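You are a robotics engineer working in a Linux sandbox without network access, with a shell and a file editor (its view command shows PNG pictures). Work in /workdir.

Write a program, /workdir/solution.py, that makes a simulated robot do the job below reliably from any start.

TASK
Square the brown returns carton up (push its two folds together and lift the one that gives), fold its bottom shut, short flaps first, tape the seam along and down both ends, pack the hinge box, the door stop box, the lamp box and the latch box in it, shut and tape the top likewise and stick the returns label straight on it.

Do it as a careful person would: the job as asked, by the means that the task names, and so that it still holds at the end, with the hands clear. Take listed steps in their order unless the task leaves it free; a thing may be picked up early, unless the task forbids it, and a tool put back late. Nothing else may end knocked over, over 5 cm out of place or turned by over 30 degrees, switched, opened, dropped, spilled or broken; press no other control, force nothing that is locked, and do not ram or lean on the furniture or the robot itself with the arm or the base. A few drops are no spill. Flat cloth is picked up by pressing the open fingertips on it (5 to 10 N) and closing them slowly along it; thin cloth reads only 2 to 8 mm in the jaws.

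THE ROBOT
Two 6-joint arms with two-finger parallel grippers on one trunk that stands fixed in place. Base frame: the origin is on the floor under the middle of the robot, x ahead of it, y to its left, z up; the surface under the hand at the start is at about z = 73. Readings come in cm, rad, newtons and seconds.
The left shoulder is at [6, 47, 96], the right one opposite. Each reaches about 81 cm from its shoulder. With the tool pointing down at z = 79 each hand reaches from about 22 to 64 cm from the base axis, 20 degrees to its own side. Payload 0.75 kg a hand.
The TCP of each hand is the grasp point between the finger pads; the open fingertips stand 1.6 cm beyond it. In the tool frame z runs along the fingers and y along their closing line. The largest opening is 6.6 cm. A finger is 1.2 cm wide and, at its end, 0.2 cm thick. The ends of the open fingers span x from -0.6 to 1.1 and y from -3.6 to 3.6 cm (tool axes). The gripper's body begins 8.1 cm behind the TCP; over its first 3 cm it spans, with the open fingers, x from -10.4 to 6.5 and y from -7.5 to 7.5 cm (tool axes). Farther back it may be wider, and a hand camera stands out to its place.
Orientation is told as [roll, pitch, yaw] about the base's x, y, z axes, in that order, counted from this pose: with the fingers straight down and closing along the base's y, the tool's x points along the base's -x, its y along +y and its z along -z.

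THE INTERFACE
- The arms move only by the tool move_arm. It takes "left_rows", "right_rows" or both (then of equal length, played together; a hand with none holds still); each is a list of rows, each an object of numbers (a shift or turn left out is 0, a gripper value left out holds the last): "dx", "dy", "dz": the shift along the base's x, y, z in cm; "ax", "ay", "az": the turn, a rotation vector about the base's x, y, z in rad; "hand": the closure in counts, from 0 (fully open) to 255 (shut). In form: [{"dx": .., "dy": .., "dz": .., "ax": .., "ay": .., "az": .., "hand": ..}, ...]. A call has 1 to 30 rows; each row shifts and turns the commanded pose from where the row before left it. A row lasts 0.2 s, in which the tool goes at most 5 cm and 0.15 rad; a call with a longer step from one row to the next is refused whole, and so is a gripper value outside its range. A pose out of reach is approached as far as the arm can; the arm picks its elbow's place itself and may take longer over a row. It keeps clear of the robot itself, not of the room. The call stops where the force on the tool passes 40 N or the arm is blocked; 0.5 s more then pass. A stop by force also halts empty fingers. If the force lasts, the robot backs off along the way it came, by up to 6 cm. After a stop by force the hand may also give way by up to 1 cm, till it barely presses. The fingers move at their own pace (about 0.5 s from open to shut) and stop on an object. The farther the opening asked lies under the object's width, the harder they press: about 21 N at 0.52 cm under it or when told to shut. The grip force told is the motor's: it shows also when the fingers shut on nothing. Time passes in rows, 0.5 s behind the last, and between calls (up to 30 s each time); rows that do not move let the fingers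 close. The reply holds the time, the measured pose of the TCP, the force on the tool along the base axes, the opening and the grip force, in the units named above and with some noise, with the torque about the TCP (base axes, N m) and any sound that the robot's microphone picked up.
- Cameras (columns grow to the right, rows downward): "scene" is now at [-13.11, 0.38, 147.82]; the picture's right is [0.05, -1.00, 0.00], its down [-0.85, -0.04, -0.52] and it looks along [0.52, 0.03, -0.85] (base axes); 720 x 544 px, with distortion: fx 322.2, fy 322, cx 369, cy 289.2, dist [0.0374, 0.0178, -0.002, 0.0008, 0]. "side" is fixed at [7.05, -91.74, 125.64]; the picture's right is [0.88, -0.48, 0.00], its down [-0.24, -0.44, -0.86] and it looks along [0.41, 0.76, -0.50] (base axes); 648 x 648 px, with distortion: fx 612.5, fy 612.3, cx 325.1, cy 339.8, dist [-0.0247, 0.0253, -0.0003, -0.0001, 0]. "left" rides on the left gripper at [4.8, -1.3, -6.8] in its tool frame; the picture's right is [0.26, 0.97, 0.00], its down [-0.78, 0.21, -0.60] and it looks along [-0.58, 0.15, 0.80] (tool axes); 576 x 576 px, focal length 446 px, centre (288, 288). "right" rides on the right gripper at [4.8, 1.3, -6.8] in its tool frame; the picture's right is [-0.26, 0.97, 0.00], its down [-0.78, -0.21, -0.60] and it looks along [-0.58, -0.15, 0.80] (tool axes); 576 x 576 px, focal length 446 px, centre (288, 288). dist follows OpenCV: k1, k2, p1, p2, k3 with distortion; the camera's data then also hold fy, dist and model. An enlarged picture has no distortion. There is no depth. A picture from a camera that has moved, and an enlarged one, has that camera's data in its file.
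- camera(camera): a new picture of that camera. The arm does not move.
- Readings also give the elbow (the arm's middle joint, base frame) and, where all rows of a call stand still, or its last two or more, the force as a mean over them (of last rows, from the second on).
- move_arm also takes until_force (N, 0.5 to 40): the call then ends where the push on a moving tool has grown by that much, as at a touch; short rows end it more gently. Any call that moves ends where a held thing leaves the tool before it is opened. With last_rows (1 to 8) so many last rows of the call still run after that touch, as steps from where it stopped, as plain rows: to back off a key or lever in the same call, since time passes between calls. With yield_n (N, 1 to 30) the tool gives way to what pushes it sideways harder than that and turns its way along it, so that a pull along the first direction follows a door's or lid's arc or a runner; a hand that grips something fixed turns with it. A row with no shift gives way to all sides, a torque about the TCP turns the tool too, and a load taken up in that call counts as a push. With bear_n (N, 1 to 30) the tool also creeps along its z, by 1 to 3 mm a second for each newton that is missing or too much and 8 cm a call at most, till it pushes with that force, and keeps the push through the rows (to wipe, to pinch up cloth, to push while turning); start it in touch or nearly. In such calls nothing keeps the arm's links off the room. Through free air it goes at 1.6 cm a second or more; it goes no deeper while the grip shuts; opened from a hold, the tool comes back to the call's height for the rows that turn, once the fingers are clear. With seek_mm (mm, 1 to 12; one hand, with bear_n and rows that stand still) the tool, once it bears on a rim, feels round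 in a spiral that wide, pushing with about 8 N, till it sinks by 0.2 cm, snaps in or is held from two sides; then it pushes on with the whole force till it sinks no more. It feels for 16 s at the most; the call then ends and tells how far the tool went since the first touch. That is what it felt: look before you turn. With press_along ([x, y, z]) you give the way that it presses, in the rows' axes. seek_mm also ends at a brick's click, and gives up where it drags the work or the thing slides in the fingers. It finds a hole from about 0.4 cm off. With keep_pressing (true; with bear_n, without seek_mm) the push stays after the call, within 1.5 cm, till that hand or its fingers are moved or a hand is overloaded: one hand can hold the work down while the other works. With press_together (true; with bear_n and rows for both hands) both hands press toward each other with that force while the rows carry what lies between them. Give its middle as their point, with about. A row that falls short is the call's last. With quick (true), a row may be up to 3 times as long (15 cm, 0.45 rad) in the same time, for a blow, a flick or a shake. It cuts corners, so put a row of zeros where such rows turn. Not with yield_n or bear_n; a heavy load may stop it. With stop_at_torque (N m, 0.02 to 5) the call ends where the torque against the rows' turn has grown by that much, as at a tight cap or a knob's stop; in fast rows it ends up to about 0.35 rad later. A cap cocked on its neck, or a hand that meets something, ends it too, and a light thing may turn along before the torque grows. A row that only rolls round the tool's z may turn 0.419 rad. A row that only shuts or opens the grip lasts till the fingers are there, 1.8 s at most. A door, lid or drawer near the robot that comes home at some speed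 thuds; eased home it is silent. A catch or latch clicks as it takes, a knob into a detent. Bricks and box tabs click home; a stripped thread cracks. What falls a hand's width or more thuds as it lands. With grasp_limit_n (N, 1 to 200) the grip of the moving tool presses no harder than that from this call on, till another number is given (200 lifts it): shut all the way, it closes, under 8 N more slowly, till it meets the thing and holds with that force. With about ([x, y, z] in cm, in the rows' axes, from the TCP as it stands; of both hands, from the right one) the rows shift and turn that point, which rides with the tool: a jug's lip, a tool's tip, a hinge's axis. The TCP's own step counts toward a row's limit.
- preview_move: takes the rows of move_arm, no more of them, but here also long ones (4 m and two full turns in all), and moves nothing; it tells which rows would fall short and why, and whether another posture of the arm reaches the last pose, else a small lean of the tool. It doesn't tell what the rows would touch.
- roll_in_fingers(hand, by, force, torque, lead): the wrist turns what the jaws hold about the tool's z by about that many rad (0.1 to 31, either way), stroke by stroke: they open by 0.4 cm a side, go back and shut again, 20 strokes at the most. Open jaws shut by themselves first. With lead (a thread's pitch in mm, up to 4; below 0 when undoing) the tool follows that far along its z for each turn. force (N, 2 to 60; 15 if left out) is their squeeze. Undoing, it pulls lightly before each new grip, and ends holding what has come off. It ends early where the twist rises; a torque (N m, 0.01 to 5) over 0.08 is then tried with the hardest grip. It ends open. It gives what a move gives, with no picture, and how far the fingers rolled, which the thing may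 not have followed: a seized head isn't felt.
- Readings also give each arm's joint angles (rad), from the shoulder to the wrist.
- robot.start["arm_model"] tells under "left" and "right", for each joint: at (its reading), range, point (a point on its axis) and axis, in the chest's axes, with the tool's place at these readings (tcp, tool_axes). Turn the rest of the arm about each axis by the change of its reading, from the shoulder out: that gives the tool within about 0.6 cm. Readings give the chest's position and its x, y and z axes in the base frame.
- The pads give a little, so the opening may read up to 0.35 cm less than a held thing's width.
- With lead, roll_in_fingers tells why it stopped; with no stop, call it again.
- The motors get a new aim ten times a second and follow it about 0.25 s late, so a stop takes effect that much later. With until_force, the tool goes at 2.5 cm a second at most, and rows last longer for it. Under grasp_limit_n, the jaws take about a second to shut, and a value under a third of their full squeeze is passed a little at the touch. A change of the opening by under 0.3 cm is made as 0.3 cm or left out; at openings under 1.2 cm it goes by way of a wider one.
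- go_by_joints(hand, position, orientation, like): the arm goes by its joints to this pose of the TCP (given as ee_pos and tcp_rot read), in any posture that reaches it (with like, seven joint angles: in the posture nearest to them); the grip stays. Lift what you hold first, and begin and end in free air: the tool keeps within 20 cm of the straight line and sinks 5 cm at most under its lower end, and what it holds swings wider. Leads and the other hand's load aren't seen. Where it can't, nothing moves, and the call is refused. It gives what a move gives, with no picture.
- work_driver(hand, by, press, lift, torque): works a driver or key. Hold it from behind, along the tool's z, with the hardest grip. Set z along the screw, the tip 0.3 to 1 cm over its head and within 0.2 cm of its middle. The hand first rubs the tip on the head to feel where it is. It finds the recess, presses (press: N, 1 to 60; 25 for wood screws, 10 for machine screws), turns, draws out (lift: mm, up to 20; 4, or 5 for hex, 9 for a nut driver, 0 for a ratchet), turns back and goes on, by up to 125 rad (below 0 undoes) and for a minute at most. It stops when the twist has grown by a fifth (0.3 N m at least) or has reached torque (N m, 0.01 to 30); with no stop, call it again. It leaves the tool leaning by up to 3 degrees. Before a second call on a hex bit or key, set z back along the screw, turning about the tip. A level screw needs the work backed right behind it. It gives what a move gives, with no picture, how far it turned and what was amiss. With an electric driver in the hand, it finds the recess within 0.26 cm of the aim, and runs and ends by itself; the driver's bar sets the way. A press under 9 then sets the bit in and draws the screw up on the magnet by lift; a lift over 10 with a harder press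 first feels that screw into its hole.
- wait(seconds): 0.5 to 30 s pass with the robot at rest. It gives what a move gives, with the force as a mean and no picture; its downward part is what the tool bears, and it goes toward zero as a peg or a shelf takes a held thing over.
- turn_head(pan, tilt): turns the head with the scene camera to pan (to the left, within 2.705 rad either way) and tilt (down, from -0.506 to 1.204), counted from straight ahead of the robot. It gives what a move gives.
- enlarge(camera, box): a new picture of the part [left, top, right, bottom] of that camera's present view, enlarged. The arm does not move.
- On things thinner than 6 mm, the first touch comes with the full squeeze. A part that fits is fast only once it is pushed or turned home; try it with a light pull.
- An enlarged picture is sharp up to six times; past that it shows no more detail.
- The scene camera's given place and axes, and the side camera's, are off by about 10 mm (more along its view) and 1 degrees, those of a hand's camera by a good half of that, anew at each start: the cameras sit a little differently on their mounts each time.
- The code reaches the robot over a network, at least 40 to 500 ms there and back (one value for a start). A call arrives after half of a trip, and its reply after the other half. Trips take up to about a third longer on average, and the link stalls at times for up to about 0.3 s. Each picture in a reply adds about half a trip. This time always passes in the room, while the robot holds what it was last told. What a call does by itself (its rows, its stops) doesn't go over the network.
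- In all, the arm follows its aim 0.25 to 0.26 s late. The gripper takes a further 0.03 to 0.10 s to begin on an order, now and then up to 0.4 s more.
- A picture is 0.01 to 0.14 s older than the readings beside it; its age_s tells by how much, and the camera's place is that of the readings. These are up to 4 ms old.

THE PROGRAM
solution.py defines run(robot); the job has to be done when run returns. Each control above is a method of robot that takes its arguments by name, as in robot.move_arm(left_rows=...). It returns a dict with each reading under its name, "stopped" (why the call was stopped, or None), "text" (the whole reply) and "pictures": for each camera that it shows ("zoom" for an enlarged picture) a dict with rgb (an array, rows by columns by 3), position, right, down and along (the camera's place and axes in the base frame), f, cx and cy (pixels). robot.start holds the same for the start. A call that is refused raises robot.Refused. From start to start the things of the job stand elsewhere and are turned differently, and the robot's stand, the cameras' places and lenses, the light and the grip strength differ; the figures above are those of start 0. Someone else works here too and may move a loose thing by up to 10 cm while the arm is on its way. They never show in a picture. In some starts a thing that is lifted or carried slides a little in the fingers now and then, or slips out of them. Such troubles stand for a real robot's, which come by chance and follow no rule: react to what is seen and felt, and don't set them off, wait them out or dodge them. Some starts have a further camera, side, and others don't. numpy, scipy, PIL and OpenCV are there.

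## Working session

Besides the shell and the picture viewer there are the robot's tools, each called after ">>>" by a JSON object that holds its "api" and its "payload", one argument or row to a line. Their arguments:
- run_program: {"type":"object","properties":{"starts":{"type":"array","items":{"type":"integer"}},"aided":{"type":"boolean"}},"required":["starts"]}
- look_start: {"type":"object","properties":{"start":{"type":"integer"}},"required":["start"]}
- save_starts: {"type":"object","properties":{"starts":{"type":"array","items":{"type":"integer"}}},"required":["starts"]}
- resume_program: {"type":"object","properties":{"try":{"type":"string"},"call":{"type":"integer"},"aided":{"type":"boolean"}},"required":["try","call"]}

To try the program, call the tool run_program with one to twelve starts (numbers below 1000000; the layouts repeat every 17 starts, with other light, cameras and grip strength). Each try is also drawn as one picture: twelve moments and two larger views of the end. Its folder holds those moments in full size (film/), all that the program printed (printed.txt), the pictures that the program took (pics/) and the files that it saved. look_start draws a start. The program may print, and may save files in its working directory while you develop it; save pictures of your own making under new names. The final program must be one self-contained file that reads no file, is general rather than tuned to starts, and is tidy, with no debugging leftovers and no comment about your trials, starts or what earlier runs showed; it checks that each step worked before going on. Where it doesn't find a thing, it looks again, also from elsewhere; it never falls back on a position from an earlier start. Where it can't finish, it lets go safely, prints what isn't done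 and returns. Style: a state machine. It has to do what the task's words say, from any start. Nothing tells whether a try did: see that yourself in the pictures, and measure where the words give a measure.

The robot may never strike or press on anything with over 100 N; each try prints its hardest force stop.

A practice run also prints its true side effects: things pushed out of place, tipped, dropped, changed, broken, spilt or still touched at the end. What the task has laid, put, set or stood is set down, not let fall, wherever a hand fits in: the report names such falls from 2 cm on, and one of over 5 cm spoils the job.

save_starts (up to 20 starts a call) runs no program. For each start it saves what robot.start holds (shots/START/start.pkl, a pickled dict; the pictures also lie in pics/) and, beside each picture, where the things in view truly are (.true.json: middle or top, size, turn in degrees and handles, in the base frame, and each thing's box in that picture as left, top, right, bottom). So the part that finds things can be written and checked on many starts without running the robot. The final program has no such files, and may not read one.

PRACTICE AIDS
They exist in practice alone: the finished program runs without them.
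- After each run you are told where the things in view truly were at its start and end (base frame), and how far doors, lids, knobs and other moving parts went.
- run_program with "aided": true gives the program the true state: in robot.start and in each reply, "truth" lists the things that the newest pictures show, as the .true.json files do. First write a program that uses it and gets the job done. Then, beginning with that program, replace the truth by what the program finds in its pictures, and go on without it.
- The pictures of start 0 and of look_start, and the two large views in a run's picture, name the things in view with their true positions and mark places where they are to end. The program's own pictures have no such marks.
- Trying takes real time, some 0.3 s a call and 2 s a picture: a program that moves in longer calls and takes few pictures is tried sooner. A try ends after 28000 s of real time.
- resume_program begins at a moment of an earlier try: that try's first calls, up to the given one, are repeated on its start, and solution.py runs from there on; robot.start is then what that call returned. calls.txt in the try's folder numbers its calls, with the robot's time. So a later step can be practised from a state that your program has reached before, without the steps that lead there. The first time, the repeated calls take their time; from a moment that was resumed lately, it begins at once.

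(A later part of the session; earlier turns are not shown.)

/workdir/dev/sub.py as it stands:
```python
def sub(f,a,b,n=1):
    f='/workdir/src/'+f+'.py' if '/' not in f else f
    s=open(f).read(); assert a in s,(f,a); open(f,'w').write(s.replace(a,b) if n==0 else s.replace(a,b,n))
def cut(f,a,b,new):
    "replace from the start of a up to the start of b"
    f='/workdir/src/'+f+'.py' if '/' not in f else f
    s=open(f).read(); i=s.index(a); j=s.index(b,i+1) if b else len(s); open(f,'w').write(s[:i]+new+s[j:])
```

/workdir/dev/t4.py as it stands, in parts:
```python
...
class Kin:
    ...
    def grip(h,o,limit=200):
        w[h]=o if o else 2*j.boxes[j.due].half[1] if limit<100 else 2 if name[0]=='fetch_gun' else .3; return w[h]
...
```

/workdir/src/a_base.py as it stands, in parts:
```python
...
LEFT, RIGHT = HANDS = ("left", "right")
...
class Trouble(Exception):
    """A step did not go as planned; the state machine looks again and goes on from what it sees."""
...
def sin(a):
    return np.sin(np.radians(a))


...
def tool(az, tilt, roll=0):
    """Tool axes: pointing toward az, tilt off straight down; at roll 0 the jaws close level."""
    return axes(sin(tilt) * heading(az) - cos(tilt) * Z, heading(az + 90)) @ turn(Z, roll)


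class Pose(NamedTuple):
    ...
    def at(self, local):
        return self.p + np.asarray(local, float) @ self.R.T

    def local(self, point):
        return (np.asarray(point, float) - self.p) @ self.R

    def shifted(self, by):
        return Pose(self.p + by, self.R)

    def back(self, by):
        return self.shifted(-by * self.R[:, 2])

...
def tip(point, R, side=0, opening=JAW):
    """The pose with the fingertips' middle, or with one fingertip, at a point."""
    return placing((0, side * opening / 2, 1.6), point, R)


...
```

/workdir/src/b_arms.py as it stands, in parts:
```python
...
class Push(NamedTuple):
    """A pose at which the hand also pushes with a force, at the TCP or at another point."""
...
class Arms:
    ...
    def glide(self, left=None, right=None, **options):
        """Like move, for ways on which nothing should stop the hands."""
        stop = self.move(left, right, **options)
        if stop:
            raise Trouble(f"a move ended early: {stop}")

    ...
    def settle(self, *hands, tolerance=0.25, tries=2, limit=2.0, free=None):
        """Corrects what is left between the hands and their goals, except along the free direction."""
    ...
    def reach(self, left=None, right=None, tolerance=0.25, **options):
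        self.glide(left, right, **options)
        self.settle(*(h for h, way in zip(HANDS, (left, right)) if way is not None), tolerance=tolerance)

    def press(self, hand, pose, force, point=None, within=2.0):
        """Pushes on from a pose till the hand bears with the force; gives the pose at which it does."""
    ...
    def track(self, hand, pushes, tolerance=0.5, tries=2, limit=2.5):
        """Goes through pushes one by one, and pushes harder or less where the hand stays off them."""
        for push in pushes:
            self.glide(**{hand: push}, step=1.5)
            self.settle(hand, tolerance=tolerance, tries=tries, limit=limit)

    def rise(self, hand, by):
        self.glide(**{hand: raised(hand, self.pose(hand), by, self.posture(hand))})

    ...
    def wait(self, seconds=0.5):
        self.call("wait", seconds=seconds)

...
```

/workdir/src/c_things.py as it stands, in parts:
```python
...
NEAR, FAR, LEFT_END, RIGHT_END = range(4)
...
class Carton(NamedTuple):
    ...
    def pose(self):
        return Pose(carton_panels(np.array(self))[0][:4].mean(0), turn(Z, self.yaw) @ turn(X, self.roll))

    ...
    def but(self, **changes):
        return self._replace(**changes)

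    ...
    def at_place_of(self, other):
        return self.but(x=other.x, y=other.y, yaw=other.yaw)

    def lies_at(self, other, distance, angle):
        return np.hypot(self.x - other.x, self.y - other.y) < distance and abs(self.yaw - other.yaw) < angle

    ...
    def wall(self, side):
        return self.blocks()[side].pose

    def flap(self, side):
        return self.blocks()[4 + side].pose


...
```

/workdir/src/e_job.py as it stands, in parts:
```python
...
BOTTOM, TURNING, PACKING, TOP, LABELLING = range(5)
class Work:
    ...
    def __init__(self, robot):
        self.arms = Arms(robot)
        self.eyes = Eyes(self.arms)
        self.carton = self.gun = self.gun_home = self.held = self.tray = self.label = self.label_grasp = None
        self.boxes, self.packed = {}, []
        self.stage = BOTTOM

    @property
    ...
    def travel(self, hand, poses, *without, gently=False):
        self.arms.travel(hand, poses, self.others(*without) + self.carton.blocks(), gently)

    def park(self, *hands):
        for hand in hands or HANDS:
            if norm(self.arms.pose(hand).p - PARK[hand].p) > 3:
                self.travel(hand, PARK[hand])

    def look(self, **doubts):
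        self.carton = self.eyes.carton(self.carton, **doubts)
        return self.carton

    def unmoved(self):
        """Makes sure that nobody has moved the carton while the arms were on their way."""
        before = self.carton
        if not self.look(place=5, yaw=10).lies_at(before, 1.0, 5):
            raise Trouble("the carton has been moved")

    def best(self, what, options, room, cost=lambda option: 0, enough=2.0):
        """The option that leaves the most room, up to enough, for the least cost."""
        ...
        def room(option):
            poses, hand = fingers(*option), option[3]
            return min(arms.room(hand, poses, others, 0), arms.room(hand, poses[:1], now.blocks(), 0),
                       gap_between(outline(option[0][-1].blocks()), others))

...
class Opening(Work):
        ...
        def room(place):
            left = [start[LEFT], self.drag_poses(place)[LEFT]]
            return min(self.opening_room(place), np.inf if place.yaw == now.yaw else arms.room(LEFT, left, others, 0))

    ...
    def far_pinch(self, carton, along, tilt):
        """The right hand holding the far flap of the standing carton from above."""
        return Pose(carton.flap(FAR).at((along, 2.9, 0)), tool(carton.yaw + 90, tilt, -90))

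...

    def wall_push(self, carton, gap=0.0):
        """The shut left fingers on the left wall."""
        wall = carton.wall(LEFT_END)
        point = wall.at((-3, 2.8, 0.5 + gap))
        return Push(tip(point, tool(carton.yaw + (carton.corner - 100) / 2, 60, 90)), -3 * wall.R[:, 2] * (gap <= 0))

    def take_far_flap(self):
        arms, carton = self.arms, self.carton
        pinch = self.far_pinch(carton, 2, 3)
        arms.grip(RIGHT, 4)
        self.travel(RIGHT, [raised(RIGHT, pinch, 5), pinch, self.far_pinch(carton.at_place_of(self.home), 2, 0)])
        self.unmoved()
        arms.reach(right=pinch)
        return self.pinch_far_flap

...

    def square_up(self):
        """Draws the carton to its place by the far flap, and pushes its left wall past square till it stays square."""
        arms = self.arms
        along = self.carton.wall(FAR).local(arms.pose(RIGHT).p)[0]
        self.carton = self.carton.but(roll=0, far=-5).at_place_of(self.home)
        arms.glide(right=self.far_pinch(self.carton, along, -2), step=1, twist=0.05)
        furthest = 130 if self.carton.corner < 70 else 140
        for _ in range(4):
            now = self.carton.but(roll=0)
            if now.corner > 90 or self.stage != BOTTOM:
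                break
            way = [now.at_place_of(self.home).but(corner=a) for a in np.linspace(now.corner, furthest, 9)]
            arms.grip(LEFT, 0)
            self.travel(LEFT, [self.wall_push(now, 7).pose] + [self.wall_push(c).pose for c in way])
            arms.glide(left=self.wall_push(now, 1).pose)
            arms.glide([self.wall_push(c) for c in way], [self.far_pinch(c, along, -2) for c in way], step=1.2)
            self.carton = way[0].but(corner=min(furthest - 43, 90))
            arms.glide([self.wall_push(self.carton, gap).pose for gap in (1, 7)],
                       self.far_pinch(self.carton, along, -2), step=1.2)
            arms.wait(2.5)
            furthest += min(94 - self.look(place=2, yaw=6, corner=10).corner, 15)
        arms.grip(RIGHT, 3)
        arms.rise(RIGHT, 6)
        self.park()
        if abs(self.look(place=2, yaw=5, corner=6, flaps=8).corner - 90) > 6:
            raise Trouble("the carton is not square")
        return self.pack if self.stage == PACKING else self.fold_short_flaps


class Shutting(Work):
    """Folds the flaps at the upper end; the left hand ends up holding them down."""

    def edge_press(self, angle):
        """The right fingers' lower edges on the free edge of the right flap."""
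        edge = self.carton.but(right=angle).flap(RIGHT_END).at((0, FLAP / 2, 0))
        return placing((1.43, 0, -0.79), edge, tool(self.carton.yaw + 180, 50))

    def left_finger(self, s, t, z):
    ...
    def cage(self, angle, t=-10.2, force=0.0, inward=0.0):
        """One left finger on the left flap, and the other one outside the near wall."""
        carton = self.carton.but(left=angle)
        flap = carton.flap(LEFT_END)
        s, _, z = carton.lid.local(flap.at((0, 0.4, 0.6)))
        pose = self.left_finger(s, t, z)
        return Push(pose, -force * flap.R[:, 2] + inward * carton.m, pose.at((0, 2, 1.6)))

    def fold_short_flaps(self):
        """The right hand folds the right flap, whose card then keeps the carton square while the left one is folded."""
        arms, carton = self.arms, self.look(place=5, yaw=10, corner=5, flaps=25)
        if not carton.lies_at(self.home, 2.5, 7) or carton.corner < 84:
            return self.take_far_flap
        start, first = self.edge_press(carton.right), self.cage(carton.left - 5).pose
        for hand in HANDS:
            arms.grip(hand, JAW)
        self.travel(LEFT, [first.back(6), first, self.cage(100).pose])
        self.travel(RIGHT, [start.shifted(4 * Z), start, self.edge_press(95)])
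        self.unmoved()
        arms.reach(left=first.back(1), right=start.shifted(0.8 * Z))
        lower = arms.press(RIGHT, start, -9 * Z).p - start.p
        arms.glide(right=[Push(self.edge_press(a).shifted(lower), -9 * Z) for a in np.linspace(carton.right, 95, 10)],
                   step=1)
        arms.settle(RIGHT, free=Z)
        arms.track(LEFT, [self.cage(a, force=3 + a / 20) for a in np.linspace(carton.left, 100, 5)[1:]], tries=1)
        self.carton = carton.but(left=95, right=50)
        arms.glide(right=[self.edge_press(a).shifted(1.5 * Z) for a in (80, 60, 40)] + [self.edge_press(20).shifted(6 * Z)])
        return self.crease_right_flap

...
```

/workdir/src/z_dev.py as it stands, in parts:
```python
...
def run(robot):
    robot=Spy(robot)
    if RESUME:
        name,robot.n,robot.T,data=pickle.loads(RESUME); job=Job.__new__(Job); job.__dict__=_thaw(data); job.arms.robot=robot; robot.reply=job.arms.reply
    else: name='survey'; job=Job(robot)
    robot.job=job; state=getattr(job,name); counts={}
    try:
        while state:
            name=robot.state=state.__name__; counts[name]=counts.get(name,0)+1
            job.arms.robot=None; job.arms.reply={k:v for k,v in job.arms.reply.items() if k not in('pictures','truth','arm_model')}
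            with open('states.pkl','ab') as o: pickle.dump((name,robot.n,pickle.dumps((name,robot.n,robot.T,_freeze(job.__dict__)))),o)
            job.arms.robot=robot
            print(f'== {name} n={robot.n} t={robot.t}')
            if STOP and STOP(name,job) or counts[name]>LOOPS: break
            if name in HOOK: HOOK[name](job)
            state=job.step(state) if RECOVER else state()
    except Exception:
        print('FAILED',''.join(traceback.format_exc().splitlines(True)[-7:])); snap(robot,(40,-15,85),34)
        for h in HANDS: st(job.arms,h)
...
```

```bash
cd /workdir && cat src/f_job.py && cat dev/mx.py lg.sh last.sh dev/sub.py
```

```text
SQUEEZE = Pose(np.array([0, -4.5, -5.3]), np.eye(3))


class Turning(Work):
    """Turns the taped carton over in two quarter turns."""

    def end_hold(self, hand, twist, gap=0.0):
        """A hand's fingertips square on its end wall, in the frame between the two hands."""
        sign, az = (-1, 0) if hand == LEFT else (1, 180)
        return tip(sign * (LONG / 2 + CARD + gap) * X, turn(X, twist) @ tool(az, 84))

    def lying(self, carton):
        return carton.but(x=PINCH_X, roll=-90)

    def quarter_turn(self, carton):
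        """The frames between the hands from where the carton stands to where it lies."""
        start, end = carton.lid @ SQUEEZE, self.lying(carton).lid @ SQUEEZE
        return [start] + [start.toward(end, f).shifted(6 * Z) for f in np.linspace(0, 1, 7)] + [end]

    def best_twist(self, hand, way):
        """The room that a hand has on the way in its best twist, and that twist."""
        blocks, best = self.others(), (-99, 0)
        for twist in (75, 90, 45, 0, -30):
            poses = [way[0] @ self.end_hold(hand, twist, 3)] + [f @ self.end_hold(hand, twist) for f in way]
            best = max(best, (self.arms.room(hand, poses + [poses[-1].back(3)], blocks, 4), twist))
            if best[0] > 1.5:
                break
        return best

    def turning_room(self, carton):
        way = self.quarter_turn(carton)
        rim = way[0].local(outline(carton.blocks()))
        return min(gap_between(np.concatenate([f.at(rim) for f in way]), self.others() + FURNITURE[1:]),
                   *(self.best_twist(hand, way)[0] for hand in HANDS))

    def lay_on_side(self):
        """Both hands take the carton between them and lay it down with its open end toward the robot."""
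        arms, carton = self.arms, self.look(place=5, yaw=10)
        places = [carton.but(x=43.5, y=self.home.y + aside, yaw=yaw) for yaw in (-86, -92) for aside in (2, -1, 5)]
        goal = self.best("turn the carton", places, self.turning_room, enough=1.3)
        if self.turning_room(carton) < min(self.turning_room(goal), 1.3) - 0.7 and not carton.lies_at(goal, 1, 3):
            self.shove(goal)
            return self.lay_on_side
        way = self.quarter_turn(carton)
        twist = {hand: self.best_twist(hand, way)[1] for hand in HANDS}
        for hand in HANDS:
            arms.grip(hand, 4)
            self.travel(hand, [way[0] @ self.end_hold(hand, twist[hand], 3)]
                        + [f @ self.end_hold(hand, twist[hand]) for f in way])
        self.unmoved()
        way = self.quarter_turn(self.carton)
        arms.reach(**{hand: way[0] @ self.end_hold(hand, twist[hand], 0.8) for hand in HANDS})
        arms.carry_between([way[0]] * 9, 7)
        if abs(norm(arms.pose(LEFT).p - arms.pose(RIGHT).p) - LONG - 2 * CARD - 3.2) > 1.8:
            raise Trouble("the carton is not between the hands")
        arms.carry_between(way[:1] + between(way[0], way[1:-1], 0.8, 0.09), 7)
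        self.carton, self.stage = self.lying(self.carton).turned_over(), PACKING
        down = Pose(level(arms.middle(), way[-1].p[2] - 0.7), way[-1].R)
        arms.carry_between([Pose(arms.middle(), down.R).toward(down, f) for f in np.linspace(0, 1, 12)], 7)
        arms.glide(**{hand: arms.pose(hand).back(4) for hand in HANDS})
        self.park()
        return self.set_upright

    def lift_by_flap(self, carton, skew, roll):
        """The right hand's way from before the upper flap of the lying carton to where it has stood the carton up."""
        def edge(c):
            return Pose(c.flap(FAR).at((0, FLAP / 2, 0)), c.pose.R)

        start, end = edge(carton), edge(carton.but(roll=0, far=0).at_place_of(self.home))
        pinch = tip(start.p + 2.6 * carton.m, tool(carton.yaw + 90 + skew, 90, roll))
        held = start.inverse() @ pinch.turned(carton.e, -15, pinch.p)
        hang = [start.toward(end, f).shifted((2 + 3.5 * sin(180 * f)) * Z) @ held for f in np.linspace(0.15, 1, 7)]
        return [(start @ held).back(5), start @ held] + hang + [end @ held]

    def best_lift(self, carton):
        blocks, best = self.others(), (-99, None)
        for skew, roll in itertools.product((-15, -30, 0, -45), (-90, 90)):
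            way = self.lift_by_flap(carton, skew, roll)
            best = max(best, (self.arms.room(RIGHT, way, blocks, 4) - 1, way), key=lambda b: b[0])
            if best[0] > 1.5:
                break
        return best

    def set_upright(self):
        """Pinches the upper flap, lets the carton hang by it and sets it down with its open end up."""
        arms, carton = self.arms, self.look(place=5, yaw=10, roll=15, flaps=10)
        if abs(carton.roll - 90) > 20:
            raise Trouble("the carton does not lie on its side")
        room, way = self.best_lift(carton)
        if room < -1.8:
            raise Trouble("there is no room to stand the carton up")
        arms.grip(RIGHT, 4)
        self.travel(RIGHT, way)
        self.unmoved()
        arms.reach(right=way[1])
        if arms.grip(RIGHT, 0) < 0.05:
            raise Trouble("the upper flap is not in the fingers")
        arms.glide(right=way[2:-1], step=1.5, twist=0.07)
        arms.reach(right=way[-1], step=0.7)
        self.carton = carton.but(roll=0).at_place_of(self.home)
        arms.grip(RIGHT, 4)
        arms.rise(RIGHT, 6)
        self.park(RIGHT)
        if abs(self.look(place=4, yaw=10, roll=10, flaps=15).roll) > 10:
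            raise Trouble("the carton does not stand upright")
        return self.pack


SLOTS = ((-6.2, 1, 28), (-6.4, -1, 28), (0.5, 1, 5), (0.7, -1, 5))
SLOT_ROLL, BOX_GRIP = 16, 10


class Packing(Work):
    """Packs the boxes with the right hand; the left one brings them within its reach."""

    @property
    def due(self):
        return next(name for name in BOXES if name not in self.packed)

    def box_grasp(self, box, flip, tilt, along=0.0):
        foot = box.pose.p[2] - box.half[2]
        up = max(2.4 if foot < BENCH + 0.2 else 2.9, 2 * box.half[2] - 1.8)
        return Pose(level(box.pose.at(along * X), foot + up), tool(azimuth(box.pose.R[:, 0]) + flip, tilt))

    def grasp_room(self, hand, grasp):
        blocks = self.others(self.due) + self.carton.blocks()
        return self.arms.room(hand, [grasp.shifted(8 * Z), grasp], blocks, self.box_opening())

    def box_opening(self):
        return min(2 * self.boxes[self.due].half[1] + 1.8, JAW)

    def right_grasp(self, box):
        """The room for the right hand's better grasp of a box, and that grasp."""
        grasps = [self.box_grasp(box, flip, SLOTS[len(self.packed)][2]) for flip in (0, 180)]
        return max(((self.grasp_room(RIGHT, grasp), grasp) for grasp in grasps), key=lambda b: b[0])

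    def pack(self):
        if len(self.packed) == len(BOXES):
            self.park()
            self.stage = TOP
            return self.fold_short_flaps
        if not self.look(place=3, yaw=8, flaps=8).lies_at(self.home, 3.5, 10):
            return self.take_far_flap
        box = self.boxes[self.due] = self.eyes.box(self.due, self.boxes[self.due])
        return self.stow if self.right_grasp(box)[0] > 0.5 else self.hand_over

    def pick_box(self, hand, grasp):
        arms, name = self.arms, self.due
        box = self.boxes[name]
        arms.grip(hand, self.box_opening())
        self.travel(hand, [grasp.shifted(8 * Z), grasp])
        if norm(self.eyes.box(name, box).pose.p - box.pose.p) > 0.8:
            raise Trouble(f"the {name} has been moved")
        arms.reach(**{hand: grasp.shifted(3.5 * Z)})
        arms.reach(**{hand: grasp}, step=1)
        if abs(arms.grip(hand, 0, BOX_GRIP) - 2 * box.half[1] + 0.15) > 0.5:
            raise Trouble(f"the {name} is not in the fingers")
        arms.load[hand] = np.array([[*grasp.local(box.pose.p), 3.5]])
        arms.glide(**{hand: grasp.shifted(8 * Z)}, step=1.5)

    def put_box(self, hand, pose, gap):
        arms = self.arms
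        if arms.opening(hand) < 2 * self.boxes[self.due].half[1] - 0.7:
            raise Trouble(f"the {self.due} has slipped out")
        arms.reach(**{hand: pose.shifted(Z)}, step=1.2)
        arms.glide(**{hand: Push(pose, -2 * Z)}, step=0.4)
        arms.grip(hand, arms.opening(hand) + gap)
        arms.load[hand] = np.zeros((0, 4))

    def hand_over(self):
        """Sets the box down between the tray and the carton, where the right hand can take it as it needs to."""
        arms, name = self.arms, self.due
        box = self.boxes[name]

        def leant(lean, *how):
            grasp = self.box_grasp(box, *how)
            return grasp.turned(box.pose.R[:, 0], lean, grasp.p)

        hand, lean, *how = self.best(
            f"take the {name}", list(itertools.product(HANDS, (0, 9, -9), (0, 180), (22, 10, 0, 36), (0, 1, -1))),
            lambda o: self.grasp_room(o[0], leant(*o[1:])), lambda o: abs(o[1]) / 20 + abs(o[4]) / 4 + abs(o[3] - 22) / 100, 0.8)
        held, blocks = box.pose.inverse() @ leant(0, *how), self.others(name) + self.carton.blocks()
        spots = [block((x, y, BENCH + box.half[2]), 2 * box.half, az - how[0] + (0 if hand == LEFT else 180))
                 for x in np.arange(32, 48, 2.5) for y in np.arange(-9, 12, 2.5) for az in (-60, -85, -110)]
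        spot = self.best(f"set the {name} down", [s for s in spots if gap_between(outline([s]), blocks) > 1.5],
                         lambda s: min(self.grasp_room(hand, s.pose @ held), self.right_grasp(s)[0]),
                         lambda s: 0.03 * norm(s.pose.p[:2] - (34, 0)), 1.5)
        put = spot.pose @ held
        self.pick_box(hand, leant(lean, *how))
        self.travel(hand, [put.shifted(7 * Z), put], name, gently=True)
        self.put_box(hand, put, 2)
        self.boxes[name] = spot
        arms.glide(**{hand: put.shifted(8 * Z)})
        self.park(hand)
        return self.pack

    def way_in(self, box, grasp):
        """The right hand's way down between the flaps: it leans, so that its body stays in the middle."""
        carton, (along, side, tilt) = self.carton, SLOTS[len(self.packed)]
        R = turn(carton.e, side * SLOT_ROLL) @ tool(carton.yaw + 180, tilt)
        up = grasp.p[2] - box.pose.p[2] + box.half[2]
        height = BENCH + 2 * CARD + up * cos(SLOT_ROLL) + box.half[1] * sin(SLOT_ROLL)
        seat = Pose(level(carton.pose.p + along * carton.e + 9.4 * (R[:, 2] @ carton.m) * carton.m, height), R)
        edges = np.array([carton.flap(f).at((0, FLAP / 2, 0)) for f in (NEAR, FAR)]).mean(0)
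        off = (edges - carton.pose.p) @ carton.m
        low, high = np.sort([seat.at((3, y, -8.1))[2] for y in (-7.5, 7.5)])
        steps = ((0, BENCH + 22 + up - height), (0.8, edges[2] + 1.2 - low), (0.8, edges[2] - 1.3 - low),
                 (-0.8, edges[2] + 1 - high), (-0.8, edges[2] - 1.3 - high))
        return [seat.shifted((off + side * aside) * carton.m + rise * Z) for aside, rise in steps] + [seat]

    def stow(self):
        arms, name = self.arms, self.due
        box = self.boxes[name]
        grasp = self.right_grasp(box)[1]
        self.pick_box(RIGHT, grasp)
        self.travel(RIGHT, self.way_in(box, grasp), name, gently=True)
        self.look(place=3, yaw=8, flaps=6)
        way = self.way_in(box, grasp)
        arms.reach(right=way[0])
        arms.glide(right=way[1:-1], step=1.2)
        self.put_box(RIGHT, way[-1], 1.3)
        arms.glide(right=way[-2::-1], step=1.5)
        self.packed.append(name)
        del self.boxes[name]
        return self.pack


LABEL_ACROSS, LABEL_BITE = -4.3, 1.5
FACE = CARD / 2 + 0.1


class Labelling(Work):
    """Peels the label with the left hand, lays it on the near top flap and presses it on."""

    def label_poses(self, skew, roll):
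        """The left hand pinching the label's free edge on the feeder, and holding it over its place."""
        R = tool(0, 58, roll) @ turn(Y, skew)
        bite = (LABEL_BITE - LABEL[0] / 2) * X
        return self.label @ tip(bite, R), self.carton.lid @ tip(bite + (-0.3, LABEL_ACROSS, FACE + 1.2), R)

    def label_room(self, option):
        pinch, lay = self.label_poses(*option)
        blocks = self.others("label")
        return min(self.arms.room(LEFT, [pinch.back(4), pinch.back(2), pinch.shifted(12 * Z)], blocks + self.carton.blocks(), 3),
                   self.arms.room(LEFT, [lay.shifted(10 * Z), lay, lay.shifted(-5 * self.carton.e)], blocks, 0))

    def peel_label(self):
        arms = self.arms
        self.label = self.eyes.label(self.label)
        self.label_grasp = self.best("take the label", list(itertools.product((0, 15, -15, 30, -30), (90, -90))),
                                     self.label_room, lambda option: abs(option[0]) / 60, 1)
        pinch, _ = self.label_poses(*self.label_grasp)
        before = pinch.shifted(-4 * self.label.R[:, 0] + 1.5 * Z)
        arms.grip(LEFT, 3)
        self.travel(LEFT, [before, pinch, pinch.shifted(12 * Z)])
        arms.reach(left=pinch.shifted(-2.5 * self.label.R[:, 0]))
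        arms.reach(left=pinch, step=0.7)
        arms.grip(LEFT, 0)
        arms.glide(left=pinch.shifted(12 * Z), step=0.5)
        arms.load[LEFT] = np.array([[0, 0, 5, 4.5], [0, 0, 9, 4.5]])
        return self.lay_label

    def dab(self, s, t, z=0.0):
        return tip(self.carton.lid.at((s, LABEL_ACROSS + t, FACE + z)), tool(self.carton.yaw + 180, 8))

    def lay_label(self):
        """The right hand pins the label's far end down before the left one lets go of the near end."""
        arms = self.arms
        lay = self.label_poses(*self.label_grasp)[1]
        self.travel(LEFT, [lay.shifted(11 * Z), lay], "label", gently=True)
        e = self.look(place=3, yaw=8).e
        lay = self.label_poses(*self.label_grasp)[1]
        arms.reach(left=lay.shifted(9 * Z))
        arms.reach(left=lay, step=0.7)
        arms.load[LEFT] = np.zeros((0, 4))
        arms.grip(RIGHT, 0)
        self.travel(RIGHT, [self.dab(4, 0, 6), self.dab(4, 0)], "label")
        arms.reach(right=self.dab(4, 0, 1))
        arms.press(RIGHT, self.dab(4, 0), -7 * Z)
        arms.grip(LEFT, 1.7)
        arms.glide(left=lay.shifted(-5 * e + 0.5 * Z), step=0.5)
        arms.glide(left=lay.shifted(-10 * e + 8 * Z))
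        arms.glide(right=self.dab(4, 0, 2))
        self.park(LEFT)
        return self.press_label

    def press_label(self):
        """Dabs the label on: along its middle first, and then along both edges."""
        arms = self.arms
        for opening, stations in ((0, (2, 0, -2, -4.5)), (5.2, (-4.5, -2.2, 0, 2.2, 4.5))):
            arms.grip(RIGHT, opening)
            for s in stations:
                arms.glide(right=[self.dab(s, 0, 1.5), self.dab(s, 0, 0.5)], step=1.5)
                arms.press(RIGHT, self.dab(s, 0), -6 * Z)
                arms.glide(right=self.dab(s, 0, 1.5))
        arms.rise(RIGHT, 6)
        self.park()
        self.look(place=2, yaw=5)
        return None
# mx.py [RUN STATE [NTH]] : solution.py = src/* + dev/cfg.py; with RUN, prepared for resuming at that state. EYES=1 uses the real eyes
import sys,glob,pickle,os
fs=[f for f in sorted(glob.glob('/workdir/src/*.py')) if os.environ.get('EYES') or '/d_' not in f]
s=''.join(open(f).read() for f in fs)+open('/workdir/dev/cfg.py').read()
if len(sys.argv)>2:
    d=[d for d in sorted(glob.glob('/workdir/runs/*')) if os.path.basename(d).startswith(sys.argv[1])][0]; L=[]
    with open(d+'/states.pkl','rb') as f:
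        while True:
            try: L.append(pickle.load(f))
            except EOFError: break
    name,n,b=[x for x in L if x[0]==sys.argv[2]][int(sys.argv[3]) if len(sys.argv)>3 else 0]
    s+=f'\nRESUME={b!r}\n'; print('resume',os.path.basename(d),'call',n)
open('/workdir/solution.py','w').write(s); compile(s,'s','exec')
#!/bin/bash
# lg.sh [RUN] : logs of all tries of the newest run (env G= grep pattern, N= last lines, W= width)
R=${1:-$(ls runs | tail -1 | cut -c1-3)}; date +%d.%H:%M
for d in runs/${R}_*; do echo "## $d"; grep -a "${G:-.}" $d/log.txt | tail -n ${N:-200} | cut -c1-${W:-170}; done
#!/bin/bash
# last.sh [cols] [width]: print log of the newest run and montage its pictures
D=${D:-$(ls -d runs/* | tail -1)}; echo $D; date
[ -z "$Q" ] && cut -c1-${W:-200} $(find $D -name log.txt)
python3 -c "import cv2,numpy;cv2.imwrite(\"v/a.png\",numpy.zeros((8,8,3),numpy.uint8))"
F=$(ls $D/pics/*.png | grep "${G:-zoom}"); [ -n "$F" ] && python3 mont.py v/a.png ${1:-4} ${2:-480} $F
def sub(f,a,b,n=1):
    f='/workdir/src/'+f+'.py' if '/' not in f else f
    s=open(f).read(); assert a in s,(f,a); open(f,'w').write(s.replace(a,b) if n==0 else s.replace(a,b,n))
def cut(f,a,b,new):
    "replace from the start of a up to the start of b"
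    f='/workdir/src/'+f+'.py' if '/' not in f else f
    s=open(f).read(); i=s.index(a); j=s.index(b,i+1) if b else len(s); open(f,'w').write(s[:i]+new+s[j:])
```

```bash
cd /workdir && ls runs | tail -8 && ./lg.sh 072 && G='==\|carton\|FAILED\|Trouble' ./lg.sh 070 | tail -60
```

```text
070_start13
070_start7
070_start8
071_start13
071_start14
071_start7
071_start8
072_start14
30.03:14
## runs/072_start14
== fold_short_flaps n=99 t=135.8
    carton n=101 (38.6,-22.2) yaw -58 roll 0 th 90.2 N0 F-7 L0 R-0 | 1 0 -1 1 up 0.1
      ~ (38.6,-22.2) yaw -58 roll 0 th 90.2 N0 F-7 L0 R-0 | 1 0 -1 1 up 0.1
   n=103 t=137.2 l p[ 26.7  50.  100.9] err[0.3 0.  0.1] P[0. 0. 0.] F[ 2.6 -0.3  0.5] w6.58
      ~ (38.6,-22.2) yaw -58 roll 0 th 90.2 N0 F-7 L0 R-0 | 1 0 -1 1 up 0.1
   n=105 t=139.1 r p[ 27.1 -54.  101. ] err[-0.1  0.  -0. ] P[0. 0. 0.] F[ 0.5 -0.3 -0.5] w6.59
   n=106 t=140.9 l p[ 43.7  30.8 102.8] err[0.  0.  0.1] P[0. 0. 0.] F[-3.9  3.7 -1.6] w6.58
   n=107 t=142.5 l p[22.1 -9.  99.6] err[ 0.2 -0.1  0. ] P[0. 0. 0.] F[-1.   7.2  0.5] w6.58
   n=108 t=143.9 r p[ 37.5 -43.8 104.1] err[ 0.1 -0.1  0. ] P[0. 0. 0.] F[-6.1  0.6 -2.7] w6.59
   n=109 t=145.3 r p[ 44.1 -31.2 104.4] err[ 0.2 -0.  -0. ] P[0. 0. 0.] F[-8.1 -0.6 -2.6] w6.59
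    carton n=110 (38.6,-22.2) yaw -58 roll -0 th 90.2 N0 F-7 L0 R-0 | 1 0 -1 1 up 0.1
      ~ (38.6,-22.2) yaw -58 roll -0 th 90.2 N0 F-7 L0 R-0 | 1 0 -1 1 up 0.1
   n=112 t=146.7 l p[ 24.4 -12.7  97. ] err[ 0.2 -0.   0.2] P[0. 0. 0.] F[-2.9  7.1  1. ] w6.58
   n=112 t=146.7 r p[ 44.2 -31.1 101.1] err[ 0.1 -0.2  0.1] P[0. 0. 0.] F[ 0.9 -0.3  3.3] w6.59
      ~ (38.7,-22.1) yaw -58 roll 0 th 90.1 N0 F-7 L0 R1 | 1 0 -1 1 up 0.1
   n=114 t=147.8 r p[ 44.1 -31.  100.2] err[ 0.1 -0.2  0.2] P[-0. -0. -9.] F[ 1.5  0.7 14.3] w6.58
      ~ (38.7,-22.1) yaw -58 roll 0 th 90.1 N0 F-7 L0 R1 | 1 0 -1 1 up 0.1
   n=116 t=148.7 r p[ 44.1 -31.  100.2] err[ 0.1 -0.2  0. ] P[-0. -0. -9.] F[ 1.  -1.2 14.8] w6.58
      ~ (39.7,-25.1) yaw -56 roll 0 th 87.8 N0 F-9 L-0 R97 | 0 1 -1 1 up 0.1
   n=118 t=153.2 r p[ 39.5 -24.1  90.5] err[0.3 0.  0.5] P[-0. -0. -9.] F[ 1.5 -0.4  8.5] w6.59
      ~ (39.7,-25.1) yaw -56 roll 0 th 87.8 N0 F-9 L-0 R100 | 0 1 -1 1 up 0.1
   n=120 t=154.1 r p[ 39.5 -24.1  90.3] err[0.3 0.  0.7] P[-0. -0. -9.] F[-5.3 -1.6  8.8] w6.59
      ~ (39.8,-25.0) yaw -56 roll 0 th 87.8 N0 F-9 L-0 R102 | -0 2 -1 1 up 0.1
   n=122 t=155.0 r p[ 39.5 -24.1  90.2] err[0.2 0.  0.7] P[-0. -0. -9.] F[-8.2 -1.4  7.5] w6.59
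      ~ (39.8,-25.0) yaw -56 roll 0 th 87.8 N0 F-9 L-0 R102 | -0 2 -1 1 up 0.1
   n=124 t=156.3 l p[ 26.6 -15.3  96.2] err[-0.3 -0.2  0.3] P[ 2.  -3.3 -1.8] F[-2.3  8.6  1.2] w6.58
      ~ (39.8,-25.0) yaw -56 roll 0 th 87.7 N0 F-9 L0 R102 | -0 2 -1 1 up 0.1
   n=126 t=157.5 l p[ 27.6 -16.4  94.4] err[-0.3 -0.6  1.1] P[ 1.9 -3.  -4.2] F[-3.6  9.9  1.5] w6.58
      ~ (39.9,-25.2) yaw -56 roll -0 th 87.7 N0 F-9 L5 R102 | -0 2 -1 1 up 0.2
   n=128 t=158.4 l p[ 27.6 -17.1  95.5] err[-0.3  0.1 -0. ] P[ 1.9 -3.  -4.2] F[-3.  13.2  0. ] w6.58
      ~ (39.4,-26.6) yaw -49 roll -0 th 87.7 N0 F-9 L3 R103 | 1 2 -1 1 up 0.2
   n=130 t=159.5 l p[ 27.6 -18.1  93.1] err[0.3 0.2 0.7] P[ 0.9 -1.5 -6.5] F[-3.5  9.9  2.7] w6.58
      ~ (39.4,-26.6) yaw -49 roll -0 th 87.7 N0 F-9 L3 R103 | 1 2 -1 1 up 0.2
   n=132 t=160.4 l p[ 27.4 -18.3  93.2] err[0.5 0.3 0.6] P[ 0.9 -1.5 -6.5] F[-3.8  9.  -0.2] w6.58
      ~ (39.4,-27.0) yaw -47 roll -0 th 87.7 N0 F-9 L1 R103 | 1 2 -1 1 up 0.1
   n=134 t=161.4 l p[ 27.6 -18.4  91.6] err[0.5 0.1 0.2] P[-0.7  1.2 -7.9] F[-2.1  6.8  3.1] w6.58
      ~ (39.4,-27.0) yaw -47 roll 0 th 87.7 N0 F-9 L1 R103 | 1 2 -1 1 up 0.1
   n=136 t=162.4 l p[ 27.6 -18.4  91.5] err[0.5 0.2 0.3] P[-0.7  1.2 -7.9] F[-3.3  7.4  1.7] w6.58
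      ~ (39.7,-27.2) yaw -47 roll 0 th 86.4 N0 F-9 L1 R60 | -0 0 -1 1 up 0.1
   n=138 t=165.2 r p[ 43.3 -28.7 105.7] err[-0.6 -0.   0.1] P[0. 0. 0.] F[-0.7 -0.1 -3.6] w6.59
== crease_right_flap n=138 t=165.2
    carton n=106 (39.2,-22.4) yaw -55 roll 0 th 84.7 N0 F-8 L0 R0 | 0 -1 -1 1 up 0.1
== fold_short_flaps n=106 t=159.6
    carton n=107 (39.2,-22.4) yaw -55 roll 0 th 84.7 N0 F-8 L0 R0 | 0 -1 -1 1 up 0.1
    carton n=114 (39.2,-22.4) yaw -55 roll 0 th 84.7 N0 F-8 L0 R0 | 0 -1 -1 1 up 0.1
== crease_right_flap n=125 t=186.8
    carton n=127 (40.1,-22.5) yaw -53 roll 0 th 87.6 N0 F-11 L110 R56 | -1 -1 -1 1 up 0.1
== fold_far_flap n=135 t=199.8
FAILED     ~~~~~~~~~~~^^^^^^^^^^^^^^^^^^^^^^^^^^^^^^^^^^^^^^^^^^^^^^^^^^^^^^^^^^^^^^^^^^^^^^^^^^^^^^^^^^^^^^^^^^^^^^^^^^^^^
    self.arms.travel(hand, poses, self.others(*without) + self.carton.blocks(), gently)
    raise Trouble(f"the {hand} arm has no posture for {poses[0].p.round()}")
<run_path>.Trouble: the right arm has no posture for [ 50. -11. 105.]
## runs/070_start7
== survey n=0 t=0.0
    carton n=3 (46.8,-33.2) yaw -78 roll 90 th 2.0 N0 F0 L0 R-0 | 0 0 0 0 up 0.0
== drag_flat n=11 t=4.5
    carton n=12 (46.8,-33.2) yaw -78 roll 90 th 2.0 N0 F0 L0 R-0 | 0 0 0 0 up 0.0
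    carton n=15 (46.8,-33.2) yaw -78 roll 90 th 2.0 N0 F0 L0 R-0 | 0 0 0 0 up 0.1
== drag_flat n=21 t=26.7
    carton n=22 (44.0,-31.9) yaw -82 roll 90 th 2.0 N0 F0 L0 R-0 | 0 0 0 0 up 0.0
    carton n=25 (44.0,-31.9) yaw -82 roll 90 th 2.0 N0 F0 L0 R-0 | 0 0 0 0 up 0.1
== drag_flat n=31 t=42.1
    carton n=32 (42.1,-31.2) yaw -84 roll 90 th 2.0 N0 F0 L0 R-0 | 0 0 0 0 up 0.0
    carton n=35 (42.2,-31.2) yaw -84 roll 90 th 2.0 N0 F0 L0 R-0 | 0 0 0 0 up 0.1
== drag_flat n=41 t=57.2
    carton n=42 (40.9,-30.7) yaw -86 roll 90 th 2.0 N0 F0 L0 R-0 | 0 0 0 0 up 0.0
    carton n=45 (40.9,-30.7) yaw -86 roll 90 th 2.0 N0 F0 L0 R-0 | 0 0 0 0 up 0.1
== drag_flat n=51 t=71.8
    carton n=52 (40.3,-30.4) yaw -87 roll 90 th 2.0 N0 F0 L0 R-0 | 0 0 0 0 up 0.0
== open_up n=52 t=71.8
    carton n=59 (40.3,-30.4) yaw -87 roll 90 th 2.0 N0 F0 L0 R-0 | 0 0 0 0 up 0.0
    carton n=80 (41.1,-29.3) yaw -85 roll 90 th 14.7 N0 F0 L0 R-0 | 0 0 0 0 up -0.0
== push_out n=80 t=122.5
    carton n=86 (44.4,-29.2) yaw -89 roll 90 th 13.6 N0 F0 L0 R-0 | 0 0 0 0 up -0.0
== push_out n=86 t=134.2
== stand_up n=86 t=134.2
    carton n=90 (44.5,-29.2) yaw -89 roll 90 th 13.6 N0 F0 L0 R-0 | 0 0 0 0 up 0.0
    carton n=96 (39.3,-21.4) yaw -56 roll -6 th 22.0 N0 F1 L0 R0 | 1 -1 0 0 up 0.2
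== square_up n=96 t=155.5
    carton n=105 (40.0,-23.6) yaw -58 roll -5 th 69.0 N0 F9 L1 R-1 | 1 2 -1 0 up 2.3
FAILED     ~~~~~~~~~~~^^^^^^^^^^^^^^^^^^^^^^^^^^^^^^^^^^^^^^^^^^^^^^^^^^^^^^^^^^^^^^^^^^^^^^^^^^^^^
    self.arms.travel(hand, poses, self.others(*without) + self.carton.blocks(), gently)
    raise Trouble(f"the {hand} arm has no posture for {poses[0].p.round()}")
<run_path>.Trouble: the left arm has no posture for [29. -5. 90.]
## runs/070_start8
== survey n=0 t=0.0
    carton n=4 (38.7,-13.7) yaw -84 roll 90 th 2.0 N0 F0 L0 R0 | 0 0 0 0 up 0.0
== drag_flat n=11 t=4.9
    carton n=12 (38.7,-13.7) yaw -84 roll 90 th 2.0 N0 F0 L0 R0 | 0 0 0 0 up 0.0
    carton n=18 (38.7,-13.6) yaw -84 roll 90 th 2.0 N0 F0 L0 R0 | 0 0 0 0 up 0.1
== drag_flat n=27 t=27.9
    carton n=28 (45.0,-7.5) yaw -90 roll 90 th 2.0 N0 F0 L0 R0 | 0 0 0 0 up 0.0
== open_up n=28 t=27.9
    carton n=35 (44.9,-7.5) yaw -90 roll 90 th 2.0 N0 F0 L0 R-0 | 0 0 0 0 up 0.0
    carton n=54 (45.0,-7.5) yaw -90 roll 90 th 15.0 N0 F0 L0 R0 | 0 0 0 0 up 0.0
== push_out n=54 t=69.5
== stand_up n=54 t=69.5
    carton n=58 (43.2,-7.2) yaw -95 roll 90 th 14.3 N0 F0 L0 R-0 | 0 0 0 0 up 0.0
FAILED                                           ~~~~~^^
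    raise Trouble("the carton has been moved")
<run_path>.Trouble: the carton has been moved
```

```bash
cd /workdir && cat > /tmp/p.py <<'EOF'
exec(open('/workdir/dev/sub.py').read())
cut('e_job','    def wall_push(self','    def take_far_flap','''    def wall_push(self, carton, how, gap=0.0):
        """The shut left fingers on the left wall."""
        wall, (skew, tilt, roll) = carton.wall(LEFT_END), how
        R = tool(carton.yaw + (carton.corner - 100) / 2 + skew, tilt, roll)
        return Push(tip(wall.at((-3, 2.8, 0.5 + gap)), R), -3 * wall.R[:, 2] * (gap <= 0))

''')
cut('e_job','    def square_up(self','class Shutting','''    def push_left_wall(self, along):
        """Pushes the left wall past square, further each time, while the right hand holds the far flap."""
        arms, now, others = self.arms, self.carton, self.others()
        way = [now.but(corner=a) for a in np.linspace(now.corner, self.overbend, 9)]
        after = now.but(corner=np.clip(self.overbend - 45, now.corner, 90))

        def poses(how):
            return ([self.wall_push(now, how, 5).pose] + [self.wall_push(c, how).pose for c in way]
                    + [self.wall_push(after, how, gap).pose for gap in (1, 5)])

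        how = self.best("push the left wall", list(itertools.product((0, -12, 12, -25), (60, 50, 70), (90, -90))),
                        lambda h: arms.room(LEFT, poses(h), others, 0), lambda h: abs(h[0]) / 40 + abs(h[1] - 60) / 50, 1.2)
        arms.grip(LEFT, 0)
        self.travel(LEFT, poses(how))
        arms.glide(left=self.wall_push(now, how, 1).pose)
        arms.glide([self.wall_push(c, how) for c in way], [self.far_pinch(c, along, -2) for c in way], step=1.2)
        arms.glide(poses(how)[-2:], self.far_pinch(after, along, -2), step=1.2)
        self.carton = after

    def square_up(self):
        """Draws the carton to its place by the far flap, squares it and lets go to see how it stays."""
        arms = self.arms
        along = self.carton.wall(FAR).local(arms.pose(RIGHT).p)[0]
        self.carton = self.carton.but(roll=0, far=-5).at_place_of(self.home)
        arms.glide(right=self.far_pinch(self.carton, along, -2), step=1, twist=0.05)
        skewed = self.is_skewed()
        if skewed:
            self.push_left_wall(along)
        arms.grip(RIGHT, 3)
        arms.wait(2.5)
        carton = self.look(place=3, yaw=8, corner=18 if skewed else 4, flaps=8)
        self.overbend += skewed * np.clip(0.85 * (91 - carton.corner), 0, 15)
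        if self.is_skewed() or not carton.lies_at(self.home, 1.5, 4):
            arms.reach(right=self.far_pinch(carton, 2, -3), step=1)
            return self.pinch_far_flap
        arms.rise(RIGHT, 6)
        self.park()
        return self.pack if self.stage == PACKING else self.fold_short_flaps


''')
sub('e_job','''        self.stage = BOTTOM
''','''        self.stage, self.overbend = BOTTOM, 129
''')
sub('e_job','''    def unmoved(self):''','''    def is_skewed(self, below=85.5):
        return self.stage == BOTTOM and self.carton.corner < below

    def unmoved(self):''')
sub('e_job','or carton.corner < 84:','or self.is_skewed(83):')
cut('e_job','        arms.reach(left=first.back(1), right=start','        arms.track(LEFT, [self.cage(a, force','''        arms.reach(right=start.shifted(0.8 * Z))
        lower = arms.press(RIGHT, start, -PF * Z).p - start.p
        arms.glide(right=[Push(self.edge_press(a).shifted(lower - LEAD * sin(min(6 * i * 9.5, 90)) * carton.e), -(PF + (9 - PF) * i / 9) * Z)
                          for i, a in enumerate(np.linspace(carton.right, 95, 10))], step=1)
        arms.settle(RIGHT, free=Z)
        self.carton = carton.but(right=95)
        carton = self.look(place=4, yaw=8, corner=4, flaps=15)
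        if carton.right < 75:
            raise Trouble("the right flap has not folded")
        arms.reach(left=self.cage(carton.left - 5).pose.back(1))
''')
EOF
python3 /tmp/p.py && cat > dev/cfg.py <<'EOF'
PF,LEAD=5,0.0
STOP=lambda n,j:n=='fetch_gun'
EOF
cat > /tmp/fix.py <<'EOF'
EOF
grep -n "_thaw(data)" src/z_dev.py | head -2; sed -i 's/job.arms.robot=robot; robot.reply=job.arms.reply/job.arms.robot=robot; robot.reply=job.arms.reply; [job.__dict__.setdefault(k,v) for k,v in Job(robot).__dict__.items()]/' src/z_dev.py; python3 dev/mx.py 071_start14 fold_short_flaps 1
```

```text
102:        name,robot.n,robot.T,data=pickle.loads(RESUME); job=Job.__new__(Job); job.__dict__=_thaw(data); job.arms.robot=robot; robot.reply=job.arms.reply
resume 071_start14 call 99
```

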